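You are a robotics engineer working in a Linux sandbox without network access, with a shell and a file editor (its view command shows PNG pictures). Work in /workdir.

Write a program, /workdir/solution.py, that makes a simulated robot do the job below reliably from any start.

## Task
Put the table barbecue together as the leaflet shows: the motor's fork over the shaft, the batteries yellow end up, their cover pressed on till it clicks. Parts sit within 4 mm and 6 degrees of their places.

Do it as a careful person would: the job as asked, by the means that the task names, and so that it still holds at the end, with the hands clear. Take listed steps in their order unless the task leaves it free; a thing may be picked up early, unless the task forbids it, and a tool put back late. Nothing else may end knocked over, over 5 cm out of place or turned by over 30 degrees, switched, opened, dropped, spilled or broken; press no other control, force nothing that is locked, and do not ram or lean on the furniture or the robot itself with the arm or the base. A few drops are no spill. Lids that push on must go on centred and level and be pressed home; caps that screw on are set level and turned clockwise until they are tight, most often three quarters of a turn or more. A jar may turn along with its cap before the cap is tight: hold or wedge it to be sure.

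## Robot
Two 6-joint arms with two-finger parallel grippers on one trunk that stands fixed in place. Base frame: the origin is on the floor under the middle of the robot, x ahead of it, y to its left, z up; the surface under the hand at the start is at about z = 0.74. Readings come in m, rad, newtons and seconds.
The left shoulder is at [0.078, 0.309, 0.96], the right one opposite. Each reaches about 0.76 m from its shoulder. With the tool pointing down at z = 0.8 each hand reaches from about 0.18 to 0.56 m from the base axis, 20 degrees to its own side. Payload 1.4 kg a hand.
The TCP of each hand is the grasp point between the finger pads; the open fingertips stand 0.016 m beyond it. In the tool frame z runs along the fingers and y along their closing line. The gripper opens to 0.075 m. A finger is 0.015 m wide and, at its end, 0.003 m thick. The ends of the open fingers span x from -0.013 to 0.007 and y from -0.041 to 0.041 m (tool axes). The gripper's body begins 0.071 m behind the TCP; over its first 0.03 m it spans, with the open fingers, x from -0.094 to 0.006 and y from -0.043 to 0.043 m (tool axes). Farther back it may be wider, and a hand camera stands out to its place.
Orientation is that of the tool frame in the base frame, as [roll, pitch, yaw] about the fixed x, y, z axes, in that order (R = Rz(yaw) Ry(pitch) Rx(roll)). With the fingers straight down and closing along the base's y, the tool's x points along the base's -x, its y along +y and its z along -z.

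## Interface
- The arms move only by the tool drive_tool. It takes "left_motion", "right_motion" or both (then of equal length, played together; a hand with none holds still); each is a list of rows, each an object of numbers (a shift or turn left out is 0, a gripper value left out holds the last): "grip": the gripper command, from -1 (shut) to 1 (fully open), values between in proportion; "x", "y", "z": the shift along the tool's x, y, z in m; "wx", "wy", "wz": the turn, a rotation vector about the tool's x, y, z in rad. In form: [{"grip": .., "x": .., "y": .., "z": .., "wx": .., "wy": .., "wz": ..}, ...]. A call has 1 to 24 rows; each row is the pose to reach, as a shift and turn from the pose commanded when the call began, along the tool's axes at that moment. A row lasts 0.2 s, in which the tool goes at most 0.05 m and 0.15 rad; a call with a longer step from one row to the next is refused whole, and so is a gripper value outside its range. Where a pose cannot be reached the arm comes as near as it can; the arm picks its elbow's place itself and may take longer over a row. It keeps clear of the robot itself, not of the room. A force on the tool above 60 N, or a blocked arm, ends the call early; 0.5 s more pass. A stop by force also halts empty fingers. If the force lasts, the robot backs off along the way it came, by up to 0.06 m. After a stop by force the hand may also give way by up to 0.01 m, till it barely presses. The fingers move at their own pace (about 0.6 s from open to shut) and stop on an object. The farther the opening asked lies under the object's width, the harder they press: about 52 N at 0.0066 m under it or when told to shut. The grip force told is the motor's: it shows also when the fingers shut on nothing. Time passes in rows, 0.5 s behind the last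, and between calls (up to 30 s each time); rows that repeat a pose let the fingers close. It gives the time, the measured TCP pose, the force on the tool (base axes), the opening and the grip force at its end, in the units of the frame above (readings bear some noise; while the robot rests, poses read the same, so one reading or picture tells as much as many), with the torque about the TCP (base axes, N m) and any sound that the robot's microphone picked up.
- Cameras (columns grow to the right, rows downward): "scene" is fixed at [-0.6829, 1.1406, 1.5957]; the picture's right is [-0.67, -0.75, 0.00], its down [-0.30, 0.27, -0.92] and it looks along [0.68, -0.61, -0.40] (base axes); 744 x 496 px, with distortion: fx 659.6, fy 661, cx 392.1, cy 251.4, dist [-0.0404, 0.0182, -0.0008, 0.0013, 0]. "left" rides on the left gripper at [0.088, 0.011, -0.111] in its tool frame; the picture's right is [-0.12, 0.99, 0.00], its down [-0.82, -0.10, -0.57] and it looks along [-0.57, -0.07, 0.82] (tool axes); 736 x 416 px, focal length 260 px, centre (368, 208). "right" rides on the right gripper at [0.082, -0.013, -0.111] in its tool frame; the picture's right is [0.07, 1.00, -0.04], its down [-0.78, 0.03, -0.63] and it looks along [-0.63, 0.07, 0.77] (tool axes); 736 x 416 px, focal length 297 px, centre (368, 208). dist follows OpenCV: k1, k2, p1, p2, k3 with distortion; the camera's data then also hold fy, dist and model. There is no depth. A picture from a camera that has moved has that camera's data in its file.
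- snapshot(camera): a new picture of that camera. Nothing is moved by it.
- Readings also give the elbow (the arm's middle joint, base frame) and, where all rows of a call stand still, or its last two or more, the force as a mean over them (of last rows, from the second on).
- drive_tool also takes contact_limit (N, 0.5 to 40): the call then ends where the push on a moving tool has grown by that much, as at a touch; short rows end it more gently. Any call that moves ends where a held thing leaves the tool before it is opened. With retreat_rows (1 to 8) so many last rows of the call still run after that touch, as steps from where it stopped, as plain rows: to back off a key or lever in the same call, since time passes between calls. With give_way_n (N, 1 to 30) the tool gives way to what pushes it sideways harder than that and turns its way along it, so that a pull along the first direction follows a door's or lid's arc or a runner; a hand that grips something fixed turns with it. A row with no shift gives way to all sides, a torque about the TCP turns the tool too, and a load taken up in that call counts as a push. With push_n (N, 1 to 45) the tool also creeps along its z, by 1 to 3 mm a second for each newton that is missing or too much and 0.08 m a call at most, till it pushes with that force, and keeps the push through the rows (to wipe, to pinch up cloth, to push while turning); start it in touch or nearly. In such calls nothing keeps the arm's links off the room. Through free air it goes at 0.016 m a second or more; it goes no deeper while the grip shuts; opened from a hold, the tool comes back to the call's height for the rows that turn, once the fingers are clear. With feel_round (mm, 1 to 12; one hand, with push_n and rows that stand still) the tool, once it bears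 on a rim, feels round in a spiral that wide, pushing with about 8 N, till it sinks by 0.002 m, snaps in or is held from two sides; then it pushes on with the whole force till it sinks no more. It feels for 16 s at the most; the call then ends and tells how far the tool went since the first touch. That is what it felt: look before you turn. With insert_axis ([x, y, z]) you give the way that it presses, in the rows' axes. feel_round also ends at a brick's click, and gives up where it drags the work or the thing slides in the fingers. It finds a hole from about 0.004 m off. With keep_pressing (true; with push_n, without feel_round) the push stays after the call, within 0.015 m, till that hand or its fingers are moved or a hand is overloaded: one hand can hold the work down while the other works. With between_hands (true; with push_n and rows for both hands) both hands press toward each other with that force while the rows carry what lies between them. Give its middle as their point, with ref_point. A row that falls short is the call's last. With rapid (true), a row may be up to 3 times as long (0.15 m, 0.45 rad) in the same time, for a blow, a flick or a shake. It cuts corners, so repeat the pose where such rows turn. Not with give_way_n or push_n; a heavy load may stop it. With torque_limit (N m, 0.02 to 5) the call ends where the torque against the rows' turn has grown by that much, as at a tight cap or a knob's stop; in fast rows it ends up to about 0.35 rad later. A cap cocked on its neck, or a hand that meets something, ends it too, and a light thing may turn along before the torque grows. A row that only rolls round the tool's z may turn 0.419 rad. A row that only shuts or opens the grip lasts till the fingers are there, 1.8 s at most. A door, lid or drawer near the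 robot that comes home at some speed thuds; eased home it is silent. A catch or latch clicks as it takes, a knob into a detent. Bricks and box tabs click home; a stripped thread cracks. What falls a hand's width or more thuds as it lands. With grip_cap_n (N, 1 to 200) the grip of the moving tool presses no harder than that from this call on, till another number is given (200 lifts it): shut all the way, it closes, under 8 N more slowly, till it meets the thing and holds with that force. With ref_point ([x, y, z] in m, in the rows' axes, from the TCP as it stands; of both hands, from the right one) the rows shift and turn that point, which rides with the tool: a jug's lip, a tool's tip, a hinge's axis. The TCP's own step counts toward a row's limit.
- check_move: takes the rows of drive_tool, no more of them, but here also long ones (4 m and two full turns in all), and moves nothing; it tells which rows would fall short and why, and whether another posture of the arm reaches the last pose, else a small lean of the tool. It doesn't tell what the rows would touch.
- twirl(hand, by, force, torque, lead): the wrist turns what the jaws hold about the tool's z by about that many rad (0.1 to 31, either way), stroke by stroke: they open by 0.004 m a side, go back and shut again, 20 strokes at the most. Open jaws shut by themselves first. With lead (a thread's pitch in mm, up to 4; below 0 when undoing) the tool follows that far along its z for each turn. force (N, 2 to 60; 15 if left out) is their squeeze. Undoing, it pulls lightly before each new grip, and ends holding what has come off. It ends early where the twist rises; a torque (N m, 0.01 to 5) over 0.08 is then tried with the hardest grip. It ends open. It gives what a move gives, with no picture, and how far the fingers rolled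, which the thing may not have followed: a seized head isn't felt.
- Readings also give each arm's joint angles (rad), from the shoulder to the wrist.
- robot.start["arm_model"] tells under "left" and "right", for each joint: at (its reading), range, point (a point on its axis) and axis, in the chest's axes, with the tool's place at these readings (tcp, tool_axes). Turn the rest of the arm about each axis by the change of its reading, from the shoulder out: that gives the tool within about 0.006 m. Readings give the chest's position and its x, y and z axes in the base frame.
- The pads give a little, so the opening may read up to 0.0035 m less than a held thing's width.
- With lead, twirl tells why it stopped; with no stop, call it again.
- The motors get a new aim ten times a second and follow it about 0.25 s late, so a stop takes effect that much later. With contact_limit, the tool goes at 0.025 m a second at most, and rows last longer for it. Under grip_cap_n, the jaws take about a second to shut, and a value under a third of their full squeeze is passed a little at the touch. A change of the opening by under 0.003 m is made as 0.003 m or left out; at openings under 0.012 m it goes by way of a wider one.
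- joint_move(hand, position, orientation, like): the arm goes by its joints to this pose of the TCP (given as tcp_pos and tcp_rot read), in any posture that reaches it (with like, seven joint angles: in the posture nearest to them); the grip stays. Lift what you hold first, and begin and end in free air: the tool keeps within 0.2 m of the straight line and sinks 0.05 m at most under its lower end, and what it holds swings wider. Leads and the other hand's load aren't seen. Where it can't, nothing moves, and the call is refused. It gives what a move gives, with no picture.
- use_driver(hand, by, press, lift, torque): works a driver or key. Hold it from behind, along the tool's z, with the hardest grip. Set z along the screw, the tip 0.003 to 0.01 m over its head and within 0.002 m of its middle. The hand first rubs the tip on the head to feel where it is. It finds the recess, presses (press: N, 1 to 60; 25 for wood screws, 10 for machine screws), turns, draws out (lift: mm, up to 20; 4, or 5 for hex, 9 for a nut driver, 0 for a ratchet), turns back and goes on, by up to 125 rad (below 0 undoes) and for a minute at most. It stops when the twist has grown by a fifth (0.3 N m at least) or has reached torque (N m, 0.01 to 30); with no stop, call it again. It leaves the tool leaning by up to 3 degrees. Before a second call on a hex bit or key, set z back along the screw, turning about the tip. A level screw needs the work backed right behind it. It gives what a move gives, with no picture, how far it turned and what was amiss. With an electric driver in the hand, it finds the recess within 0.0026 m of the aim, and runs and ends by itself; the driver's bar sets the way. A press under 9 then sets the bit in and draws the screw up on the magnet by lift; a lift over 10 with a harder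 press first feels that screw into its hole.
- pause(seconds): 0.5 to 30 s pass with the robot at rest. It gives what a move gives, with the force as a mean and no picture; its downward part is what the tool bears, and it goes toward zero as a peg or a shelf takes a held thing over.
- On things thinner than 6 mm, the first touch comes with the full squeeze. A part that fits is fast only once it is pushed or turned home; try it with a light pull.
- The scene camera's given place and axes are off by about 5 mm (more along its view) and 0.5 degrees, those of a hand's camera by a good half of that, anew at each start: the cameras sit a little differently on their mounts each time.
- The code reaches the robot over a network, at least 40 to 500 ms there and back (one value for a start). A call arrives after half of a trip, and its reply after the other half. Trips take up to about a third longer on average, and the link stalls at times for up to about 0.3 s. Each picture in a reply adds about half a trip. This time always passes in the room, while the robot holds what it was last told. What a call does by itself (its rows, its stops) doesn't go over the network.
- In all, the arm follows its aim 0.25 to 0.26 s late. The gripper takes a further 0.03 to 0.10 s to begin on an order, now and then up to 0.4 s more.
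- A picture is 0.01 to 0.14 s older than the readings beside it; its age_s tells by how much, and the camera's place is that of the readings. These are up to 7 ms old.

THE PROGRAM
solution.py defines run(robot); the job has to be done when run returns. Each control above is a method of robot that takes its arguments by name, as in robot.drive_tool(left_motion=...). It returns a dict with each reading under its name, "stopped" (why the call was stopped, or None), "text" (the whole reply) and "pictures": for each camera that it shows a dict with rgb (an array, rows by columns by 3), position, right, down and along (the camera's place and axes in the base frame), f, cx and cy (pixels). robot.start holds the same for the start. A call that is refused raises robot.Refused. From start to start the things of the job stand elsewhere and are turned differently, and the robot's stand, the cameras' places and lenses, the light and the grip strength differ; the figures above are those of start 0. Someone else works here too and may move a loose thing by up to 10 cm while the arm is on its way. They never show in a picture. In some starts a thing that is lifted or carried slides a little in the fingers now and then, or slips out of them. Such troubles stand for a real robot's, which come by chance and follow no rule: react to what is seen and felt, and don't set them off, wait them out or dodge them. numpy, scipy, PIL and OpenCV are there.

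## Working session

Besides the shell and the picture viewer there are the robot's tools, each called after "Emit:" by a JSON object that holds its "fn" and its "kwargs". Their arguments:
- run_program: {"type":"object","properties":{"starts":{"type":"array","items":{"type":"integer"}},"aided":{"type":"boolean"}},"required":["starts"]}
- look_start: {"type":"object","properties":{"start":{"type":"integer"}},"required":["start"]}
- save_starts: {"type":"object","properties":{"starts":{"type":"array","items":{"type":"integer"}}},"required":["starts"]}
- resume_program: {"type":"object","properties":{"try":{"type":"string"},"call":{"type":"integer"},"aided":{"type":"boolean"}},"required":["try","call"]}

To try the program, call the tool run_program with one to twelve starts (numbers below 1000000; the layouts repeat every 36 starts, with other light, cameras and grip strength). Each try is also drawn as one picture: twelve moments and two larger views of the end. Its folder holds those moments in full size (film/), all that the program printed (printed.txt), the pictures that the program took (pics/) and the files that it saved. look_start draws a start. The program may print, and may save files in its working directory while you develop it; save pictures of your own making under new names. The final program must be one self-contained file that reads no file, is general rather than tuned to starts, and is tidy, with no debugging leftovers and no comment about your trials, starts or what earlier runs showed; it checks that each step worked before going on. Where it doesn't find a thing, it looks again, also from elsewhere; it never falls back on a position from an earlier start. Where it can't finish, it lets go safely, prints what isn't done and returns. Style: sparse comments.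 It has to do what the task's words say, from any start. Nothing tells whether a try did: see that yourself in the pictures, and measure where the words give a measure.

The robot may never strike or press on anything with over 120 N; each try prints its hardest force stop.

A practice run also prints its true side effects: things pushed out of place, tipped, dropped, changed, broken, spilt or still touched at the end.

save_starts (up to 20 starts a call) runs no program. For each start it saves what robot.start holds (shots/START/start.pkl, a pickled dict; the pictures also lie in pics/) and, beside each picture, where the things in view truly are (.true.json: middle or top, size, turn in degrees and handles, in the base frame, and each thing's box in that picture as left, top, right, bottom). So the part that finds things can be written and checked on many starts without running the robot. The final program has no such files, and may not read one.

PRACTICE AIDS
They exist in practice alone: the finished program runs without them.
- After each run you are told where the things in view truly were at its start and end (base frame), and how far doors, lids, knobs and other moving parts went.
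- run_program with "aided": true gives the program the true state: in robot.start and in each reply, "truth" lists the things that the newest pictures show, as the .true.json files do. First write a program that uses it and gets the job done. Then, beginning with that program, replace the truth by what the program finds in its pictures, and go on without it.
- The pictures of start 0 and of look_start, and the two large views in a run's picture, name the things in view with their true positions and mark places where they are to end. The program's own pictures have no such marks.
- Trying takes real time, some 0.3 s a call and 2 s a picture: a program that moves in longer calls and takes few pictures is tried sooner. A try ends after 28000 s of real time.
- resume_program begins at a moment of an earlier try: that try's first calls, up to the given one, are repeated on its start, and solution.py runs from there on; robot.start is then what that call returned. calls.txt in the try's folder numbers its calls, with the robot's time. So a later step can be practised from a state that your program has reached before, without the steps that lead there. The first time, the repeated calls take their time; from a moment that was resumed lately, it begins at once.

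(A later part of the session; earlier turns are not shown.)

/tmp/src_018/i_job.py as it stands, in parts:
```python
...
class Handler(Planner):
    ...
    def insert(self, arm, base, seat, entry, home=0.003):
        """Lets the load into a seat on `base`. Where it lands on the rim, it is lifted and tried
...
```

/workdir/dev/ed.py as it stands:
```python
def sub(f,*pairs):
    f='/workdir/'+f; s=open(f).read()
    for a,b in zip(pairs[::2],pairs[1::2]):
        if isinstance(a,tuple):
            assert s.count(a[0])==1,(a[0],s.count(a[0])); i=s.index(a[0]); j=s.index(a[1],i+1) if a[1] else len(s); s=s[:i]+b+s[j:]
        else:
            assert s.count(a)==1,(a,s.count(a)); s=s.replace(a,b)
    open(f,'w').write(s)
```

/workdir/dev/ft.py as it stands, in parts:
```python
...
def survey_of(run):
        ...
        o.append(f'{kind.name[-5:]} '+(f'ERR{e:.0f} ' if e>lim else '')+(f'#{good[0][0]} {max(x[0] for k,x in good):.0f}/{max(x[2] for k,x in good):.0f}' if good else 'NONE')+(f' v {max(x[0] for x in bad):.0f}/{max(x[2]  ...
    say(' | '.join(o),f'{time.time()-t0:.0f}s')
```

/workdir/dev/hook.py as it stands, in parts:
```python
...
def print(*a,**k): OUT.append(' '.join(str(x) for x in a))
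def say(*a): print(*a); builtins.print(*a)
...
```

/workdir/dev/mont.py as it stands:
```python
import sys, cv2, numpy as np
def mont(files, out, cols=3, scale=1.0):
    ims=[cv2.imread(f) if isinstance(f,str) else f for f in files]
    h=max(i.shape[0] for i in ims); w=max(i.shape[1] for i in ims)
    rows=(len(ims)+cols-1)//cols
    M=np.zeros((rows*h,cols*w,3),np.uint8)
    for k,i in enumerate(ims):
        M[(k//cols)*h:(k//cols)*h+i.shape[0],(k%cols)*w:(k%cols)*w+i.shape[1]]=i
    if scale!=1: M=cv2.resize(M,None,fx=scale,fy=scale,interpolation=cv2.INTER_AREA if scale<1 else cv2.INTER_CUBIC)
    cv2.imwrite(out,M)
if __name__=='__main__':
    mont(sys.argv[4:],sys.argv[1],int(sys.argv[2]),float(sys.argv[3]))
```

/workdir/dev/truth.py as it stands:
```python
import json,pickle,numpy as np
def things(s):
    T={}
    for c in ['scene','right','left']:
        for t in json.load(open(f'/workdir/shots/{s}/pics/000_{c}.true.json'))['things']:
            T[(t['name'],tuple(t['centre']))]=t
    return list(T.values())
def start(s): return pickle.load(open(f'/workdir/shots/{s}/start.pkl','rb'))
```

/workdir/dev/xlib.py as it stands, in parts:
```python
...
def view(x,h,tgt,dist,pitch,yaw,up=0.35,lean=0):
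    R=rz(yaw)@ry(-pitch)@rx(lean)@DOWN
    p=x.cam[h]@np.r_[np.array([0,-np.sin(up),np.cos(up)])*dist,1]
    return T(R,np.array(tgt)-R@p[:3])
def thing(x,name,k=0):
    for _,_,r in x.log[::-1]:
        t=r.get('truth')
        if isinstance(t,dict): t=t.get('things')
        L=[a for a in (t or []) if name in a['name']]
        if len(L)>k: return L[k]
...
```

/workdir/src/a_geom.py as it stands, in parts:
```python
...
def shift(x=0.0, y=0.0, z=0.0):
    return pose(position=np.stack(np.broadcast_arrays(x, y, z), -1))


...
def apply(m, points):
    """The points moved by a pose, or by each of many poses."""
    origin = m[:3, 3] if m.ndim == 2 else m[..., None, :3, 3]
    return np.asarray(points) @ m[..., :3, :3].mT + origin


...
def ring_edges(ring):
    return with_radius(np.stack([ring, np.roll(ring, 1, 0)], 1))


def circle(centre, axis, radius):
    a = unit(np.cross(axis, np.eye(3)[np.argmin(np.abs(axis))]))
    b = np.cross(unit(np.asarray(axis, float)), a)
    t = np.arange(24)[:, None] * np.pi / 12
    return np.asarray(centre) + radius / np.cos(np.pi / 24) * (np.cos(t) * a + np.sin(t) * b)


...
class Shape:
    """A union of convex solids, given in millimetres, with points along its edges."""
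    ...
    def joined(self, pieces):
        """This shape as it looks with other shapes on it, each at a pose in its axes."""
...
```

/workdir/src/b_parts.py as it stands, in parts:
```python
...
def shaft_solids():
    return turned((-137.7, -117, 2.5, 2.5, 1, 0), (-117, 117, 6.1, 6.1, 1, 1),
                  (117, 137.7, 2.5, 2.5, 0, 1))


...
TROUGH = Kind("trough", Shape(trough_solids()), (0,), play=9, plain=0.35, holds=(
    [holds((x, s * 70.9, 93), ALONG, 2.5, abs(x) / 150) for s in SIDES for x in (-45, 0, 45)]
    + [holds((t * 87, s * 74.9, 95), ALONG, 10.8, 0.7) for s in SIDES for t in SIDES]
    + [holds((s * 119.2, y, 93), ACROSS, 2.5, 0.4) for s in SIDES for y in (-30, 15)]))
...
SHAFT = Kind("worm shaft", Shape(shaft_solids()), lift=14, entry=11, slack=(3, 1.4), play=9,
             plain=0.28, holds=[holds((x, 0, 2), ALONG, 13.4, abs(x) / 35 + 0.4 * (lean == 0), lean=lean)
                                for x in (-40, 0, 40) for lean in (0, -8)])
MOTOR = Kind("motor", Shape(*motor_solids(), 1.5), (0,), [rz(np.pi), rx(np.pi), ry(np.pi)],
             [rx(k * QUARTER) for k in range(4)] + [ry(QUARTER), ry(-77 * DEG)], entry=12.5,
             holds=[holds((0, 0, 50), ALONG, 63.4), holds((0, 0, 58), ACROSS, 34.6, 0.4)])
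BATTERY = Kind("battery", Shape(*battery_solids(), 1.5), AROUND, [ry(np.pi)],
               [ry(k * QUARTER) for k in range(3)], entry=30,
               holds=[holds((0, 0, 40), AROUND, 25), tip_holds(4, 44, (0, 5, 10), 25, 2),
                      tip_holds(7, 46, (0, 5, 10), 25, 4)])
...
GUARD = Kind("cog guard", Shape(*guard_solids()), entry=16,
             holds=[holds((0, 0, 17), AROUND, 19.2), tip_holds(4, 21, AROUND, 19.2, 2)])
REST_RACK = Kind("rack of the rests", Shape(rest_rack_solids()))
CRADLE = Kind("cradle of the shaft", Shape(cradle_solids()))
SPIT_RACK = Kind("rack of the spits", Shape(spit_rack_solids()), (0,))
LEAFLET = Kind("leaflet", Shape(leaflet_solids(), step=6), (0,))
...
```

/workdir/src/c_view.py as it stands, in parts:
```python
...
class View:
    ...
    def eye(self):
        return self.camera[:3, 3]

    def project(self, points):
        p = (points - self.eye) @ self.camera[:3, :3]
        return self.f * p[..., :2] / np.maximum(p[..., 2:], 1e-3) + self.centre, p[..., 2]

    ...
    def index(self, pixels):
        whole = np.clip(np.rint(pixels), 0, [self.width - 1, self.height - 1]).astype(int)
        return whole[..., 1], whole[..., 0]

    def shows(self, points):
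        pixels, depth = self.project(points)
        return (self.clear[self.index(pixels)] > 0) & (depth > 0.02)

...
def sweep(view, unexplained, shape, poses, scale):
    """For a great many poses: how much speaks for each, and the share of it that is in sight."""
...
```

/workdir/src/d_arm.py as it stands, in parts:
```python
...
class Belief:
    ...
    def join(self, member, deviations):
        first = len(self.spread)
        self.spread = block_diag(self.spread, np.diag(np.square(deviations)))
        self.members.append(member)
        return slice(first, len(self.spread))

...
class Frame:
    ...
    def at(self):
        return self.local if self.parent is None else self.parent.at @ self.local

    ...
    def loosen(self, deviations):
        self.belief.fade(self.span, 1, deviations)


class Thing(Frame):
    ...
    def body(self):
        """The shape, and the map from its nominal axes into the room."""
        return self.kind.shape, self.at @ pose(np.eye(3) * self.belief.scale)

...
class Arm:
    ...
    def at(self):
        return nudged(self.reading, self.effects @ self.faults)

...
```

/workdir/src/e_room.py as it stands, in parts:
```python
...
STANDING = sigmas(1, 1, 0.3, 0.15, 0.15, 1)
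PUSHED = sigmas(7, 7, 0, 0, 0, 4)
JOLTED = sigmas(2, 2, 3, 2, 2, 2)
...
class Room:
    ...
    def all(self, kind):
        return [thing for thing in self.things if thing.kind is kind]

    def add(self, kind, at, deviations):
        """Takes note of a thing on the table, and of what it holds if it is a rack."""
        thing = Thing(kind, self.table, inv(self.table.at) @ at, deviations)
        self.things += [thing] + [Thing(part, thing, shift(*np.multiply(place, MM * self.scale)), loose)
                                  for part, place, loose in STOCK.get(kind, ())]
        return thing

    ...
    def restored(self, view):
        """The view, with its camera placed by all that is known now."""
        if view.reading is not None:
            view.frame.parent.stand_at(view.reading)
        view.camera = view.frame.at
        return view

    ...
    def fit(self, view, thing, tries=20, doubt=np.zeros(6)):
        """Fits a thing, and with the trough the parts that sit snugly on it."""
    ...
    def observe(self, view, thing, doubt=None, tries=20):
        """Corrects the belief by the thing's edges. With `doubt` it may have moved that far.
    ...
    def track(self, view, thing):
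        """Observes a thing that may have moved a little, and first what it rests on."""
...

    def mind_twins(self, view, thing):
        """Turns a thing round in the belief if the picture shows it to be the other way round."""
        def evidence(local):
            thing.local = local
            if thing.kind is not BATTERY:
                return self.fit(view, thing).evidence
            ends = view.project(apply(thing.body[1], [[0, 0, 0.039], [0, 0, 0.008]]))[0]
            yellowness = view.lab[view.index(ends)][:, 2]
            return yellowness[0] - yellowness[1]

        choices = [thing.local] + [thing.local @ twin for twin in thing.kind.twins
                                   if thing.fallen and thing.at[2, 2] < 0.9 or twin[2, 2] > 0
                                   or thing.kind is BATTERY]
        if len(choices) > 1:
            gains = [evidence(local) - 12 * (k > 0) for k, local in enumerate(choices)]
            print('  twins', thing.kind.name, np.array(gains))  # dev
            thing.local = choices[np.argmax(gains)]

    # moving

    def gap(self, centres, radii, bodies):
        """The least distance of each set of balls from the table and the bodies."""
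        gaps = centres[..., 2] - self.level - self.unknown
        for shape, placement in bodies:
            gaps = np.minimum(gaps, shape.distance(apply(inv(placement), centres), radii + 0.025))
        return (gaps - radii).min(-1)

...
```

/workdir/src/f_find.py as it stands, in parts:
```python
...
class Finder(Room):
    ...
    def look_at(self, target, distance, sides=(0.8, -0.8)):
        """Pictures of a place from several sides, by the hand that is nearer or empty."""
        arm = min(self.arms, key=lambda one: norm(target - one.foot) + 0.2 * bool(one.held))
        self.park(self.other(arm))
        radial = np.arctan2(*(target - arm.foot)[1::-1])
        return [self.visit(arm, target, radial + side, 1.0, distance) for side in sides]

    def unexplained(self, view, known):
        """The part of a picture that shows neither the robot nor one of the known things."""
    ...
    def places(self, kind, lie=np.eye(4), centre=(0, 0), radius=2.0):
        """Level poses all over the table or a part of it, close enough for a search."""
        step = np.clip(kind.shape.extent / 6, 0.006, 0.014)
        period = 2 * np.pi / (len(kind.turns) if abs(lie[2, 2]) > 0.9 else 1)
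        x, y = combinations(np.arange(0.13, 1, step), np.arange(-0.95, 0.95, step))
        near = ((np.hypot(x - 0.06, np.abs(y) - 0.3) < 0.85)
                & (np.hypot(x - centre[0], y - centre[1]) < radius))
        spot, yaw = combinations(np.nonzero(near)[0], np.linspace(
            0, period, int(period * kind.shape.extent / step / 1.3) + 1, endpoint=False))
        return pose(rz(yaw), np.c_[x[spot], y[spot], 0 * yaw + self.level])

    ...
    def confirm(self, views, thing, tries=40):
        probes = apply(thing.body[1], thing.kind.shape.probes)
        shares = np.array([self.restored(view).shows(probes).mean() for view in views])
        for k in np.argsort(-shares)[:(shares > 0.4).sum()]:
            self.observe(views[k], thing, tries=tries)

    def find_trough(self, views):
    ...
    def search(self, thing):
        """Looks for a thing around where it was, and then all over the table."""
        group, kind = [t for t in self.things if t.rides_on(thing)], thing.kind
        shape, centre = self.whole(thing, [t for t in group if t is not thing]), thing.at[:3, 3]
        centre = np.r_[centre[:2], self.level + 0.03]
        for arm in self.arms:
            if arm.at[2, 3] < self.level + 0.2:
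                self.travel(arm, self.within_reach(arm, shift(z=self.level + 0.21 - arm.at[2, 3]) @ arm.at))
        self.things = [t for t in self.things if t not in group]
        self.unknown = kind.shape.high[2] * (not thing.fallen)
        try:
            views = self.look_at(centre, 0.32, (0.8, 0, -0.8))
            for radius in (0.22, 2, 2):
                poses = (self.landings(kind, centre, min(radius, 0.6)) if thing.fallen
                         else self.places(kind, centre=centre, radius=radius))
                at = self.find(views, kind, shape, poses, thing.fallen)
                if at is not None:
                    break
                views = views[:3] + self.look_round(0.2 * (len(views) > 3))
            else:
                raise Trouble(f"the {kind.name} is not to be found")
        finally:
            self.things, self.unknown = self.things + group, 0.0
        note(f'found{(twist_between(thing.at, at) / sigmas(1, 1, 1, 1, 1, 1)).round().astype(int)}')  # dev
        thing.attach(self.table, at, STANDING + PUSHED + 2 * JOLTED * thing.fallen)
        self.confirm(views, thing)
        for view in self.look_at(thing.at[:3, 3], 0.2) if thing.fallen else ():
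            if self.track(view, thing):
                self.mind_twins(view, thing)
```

View /workdir/view/a.png

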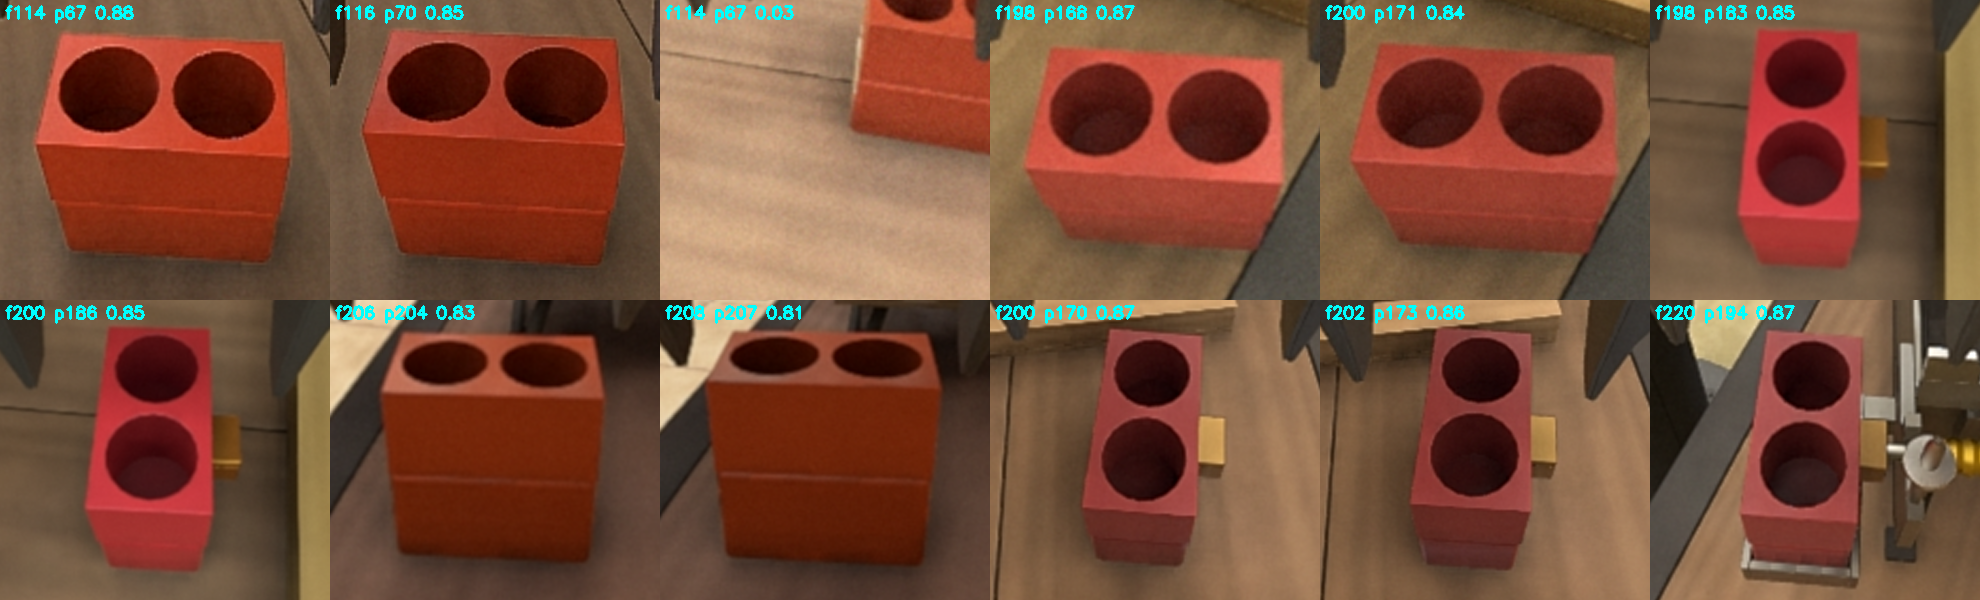

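```bash
cd /workdir && python - <<'E'
import sys; sys.path.insert(0,'dev')
from ed import sub
sub('src/e_room.py',
('    def mind_twins(','    # moving'),'''    def mind_twins(self, views, thing):
        """Turns a thing round in the belief if the pictures show it the other way round."""
        def evidence(view, local):
            thing.local = local
            if thing.kind is not BATTERY:
                return self.fit(view, thing).evidence
            ends = apply(thing.body[1], [[0, 0, 0.039], [0, 0, 0.008]])
            yellow = view.lab[view.index(self.restored(view).project(ends)[0])][:, 2]
            return (yellow[0] - yellow[1]) * view.shows(ends).all()

        doubted = thing.kind is BATTERY or thing.fallen
        choices = [thing.local @ twin for twin in [np.eye(4)] + thing.kind.twins
                   if doubted or twin[2, 2] > 0]
        if len(choices) > 1:
            gains = np.array([sum(evidence(view, local) for view in views) for local in choices])
            print('  twins', thing.kind.name, gains)  # dev
            gains[0] += 12
            thing.local = choices[gains.argmax()]

''')
sub('src/f_find.py',
'''        for k in np.argsort(-shares)[:(shares > 0.4).sum()]:
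            self.observe(views[k], thing, tries=tries)
''','''        views = [views[k] for k in np.argsort(-shares) if shares[k] > 0.4]
        self.mind_twins([view for view in views if self.observe(view, thing, tries=tries)], thing)
''',
'''        for view in self.look_at(thing.at[:3, 3], 0.2) if thing.fallen else ():
            if self.track(view, thing):
                self.mind_twins(view, thing)
''','''        if thing.fallen:
            thing.loosen(JOLTED)
            self.confirm(self.look_at(thing.at[:3, 3], 0.2), thing, 200)
''',
'np.clip(kind.shape.extent / 6, 0.006, 0.014)','0.014 if kind in (TROUGH, LEAFLET) else np.clip(kind.shape.extent / 6, 0.006, 0.009)',
'/ step / 1.3)','/ step / 1.1)')
sub('dev/ft.py',"    say(' | '.join(o),","    say(' | '.join(x for x in o if x[:5] in ('shaft','grate','motor','aflet','rests') or 'ERR' in x),*[x[8:] for x in OUT if 'twins' in x][-3:],")
E
python dev/ft.py 018_start0 018_start7 015_start1 015_start2 015_start14 > /tmp/o1 2>&1 & python dev/ft.py 015_start26 014_start11 014_start19 014_start25 014_start33; wait; cat /tmp/o1
```

```text
grate #1 47/56 v 20/28 | rests #0 44/57 v 40/49 | aflet #0 61/78 v 53/66 | motor ERR76 #1 51/63 v 55/67 | shaft #7 53/65 v 21/33 motor [143.62 146.92] battery [ 225.13 -221.35] battery [ 156.19 -154.06] 103s
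grate #0 48/64 v 36/46 | rests #0 42/57 v 37/46 | aflet #0 57/73 v 49/61 | motor #0 69/99 v 68/95 | shaft #0 49/63 v 36/46 motor [1296.25 1197.91] battery [ 143.4  -152.08] battery [ 87.27 -88.09] 108s
grate #0 51/63 v 18/27 | rests #0 44/61 v 40/51 | aflet #0 73/95 v 41/52 | motor #0 73/100 v 64/89 | shaft #4 51/64 v 24/36 motor [483.65 454.06] battery [ 153.09 -128.49] battery [ 4.97 -6.06] 114s
grate #0 49/58 v 18/26 | rests #1 47/54 v 36/46 | aflet #0 57/74 v 38/50 | motor #0 69/88 v 65/84 | shaft ERR999 NONE v 20/34 motor [506.92 450.02] battery [ 252.06 -274.55] battery [ 193.12 -241.03] 110s
grate #0 48/59 v 24/34 | rests #0 47/60 v 39/46 | aflet #0 79/103 v 49/63 | motor ERR74 #0 64/82 v 68/84 | shaft ERR999 #3 34/42 v 22/30 motor [190.01 198.69] battery [ 161.19 -143.52] battery [ 134.3  -125.46] 104s
```

```bash
cd /workdir && cat > /tmp/a.py <<'E'
import sys; A=sys.argv[1:]; sys.argv=['x']
exec(open('/workdir/dev/ft.py').read().split("if __name__")[0])
from mont import mont
W=Shape(shaft_solids(),[ring_edges(circle((x,0,0),(1,0,0),6.3)) for x in range(-112,113,7)])
ims=[]
for run in A:
    job,V,true=survey_of(run)
    for t in true.things:
        if t.parent is true.table and t.kind in (TROUGH,SPIT_RACK,REST_RACK,GUARD,MOTOR):
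            job.confirm(V,job.add(t.kind,shift(z=job.level-t.at[2,3])@t.at,STANDING+PUSHED),300)
    c=job.add(CRADLE,shift(z=job.level-true.level)@true.all(CRADLE)[0].at,STANDING+PUSHED); job.confirm(V,c,100); job.things=job.things[:-2]
    for sh in (SHAFT.shape,W):
        S=CRADLE.shape.joined([(sh,shift(z=.0219))]); P=c.at@shift(np.array([0,.2,-.2]))
        R=np.array([sweep(v,job.unexplained(v,job.things),S,P,job.scale) for v in V]); say(run,R[:,0].sum(0)/np.sqrt(R[:,1].sum(0)+.7),R[:,0,0],R[:,1,0])
    for k in np.argsort(-R[:,1,0])[:3]:
        v=V[k]; p=v.project(c.at[:3,3])[0].astype(int); im=cv2.copyMakeBorder(v.rgb,150,150,150,150,0)[p[1]+40:p[1]+260,p[0]+40:p[0]+260]; ims.append(cv2.resize(np.ascontiguousarray(im[::-1,::-1,::-1]),None,fx=1.4,fy=1.4))
mont(ims,'/workdir/view/a.png',6)
E
python /tmp/a.py 014_start25 014_start33
```

```text
014_start25 [0.2  0.05 0.02] [0.23 0.   0.   0.   0.   0.   0.   0.   0.  ] [0.62 0.   0.   0.   0.   0.   0.   0.   0.  ]
014_start25 [0.14 0.02 0.03] [0.17 0.   0.   0.   0.   0.   0.   0.   0.  ] [0.73 0.   0.   0.   0.   0.   0.   0.   0.  ]Traceback (most recent call last):
  File "/tmp/a.py", line 16, in <module>
    v=V[k]; p=v.project(c.at[:3,3])[0].astype(int); im=cv2.copyMakeBorder(v.rgb,150,150,150,150,0)[p[1]+40:p[1]+260,p[0]+40:p[0]+260]; ims.append(cv2.resize(np.ascontiguousarray(im[::-1,::-1,::-1]),None,fx=1.4,fy=1.4))
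                                                                                                                                                  ~~~~~~~~~~^^^^^^^^^^^^^^^^^^^^^^^^^^^^^^^^^^^^^^^^^^^^^^^^^^^^^^^^^^^^^
cv2.error: OpenCV(4.12.0) /io/opencv/modules/imgproc/src/resize.cpp:4208: error: (-215:Assertion failed) !ssize.empty() in function 'resize'
```

```bash
cd /workdir && python dev/sf.py 014_start25 3 0.84 p13 p17 p21 @014_start33 p13 p17 p21
```

```text
(no output)
```

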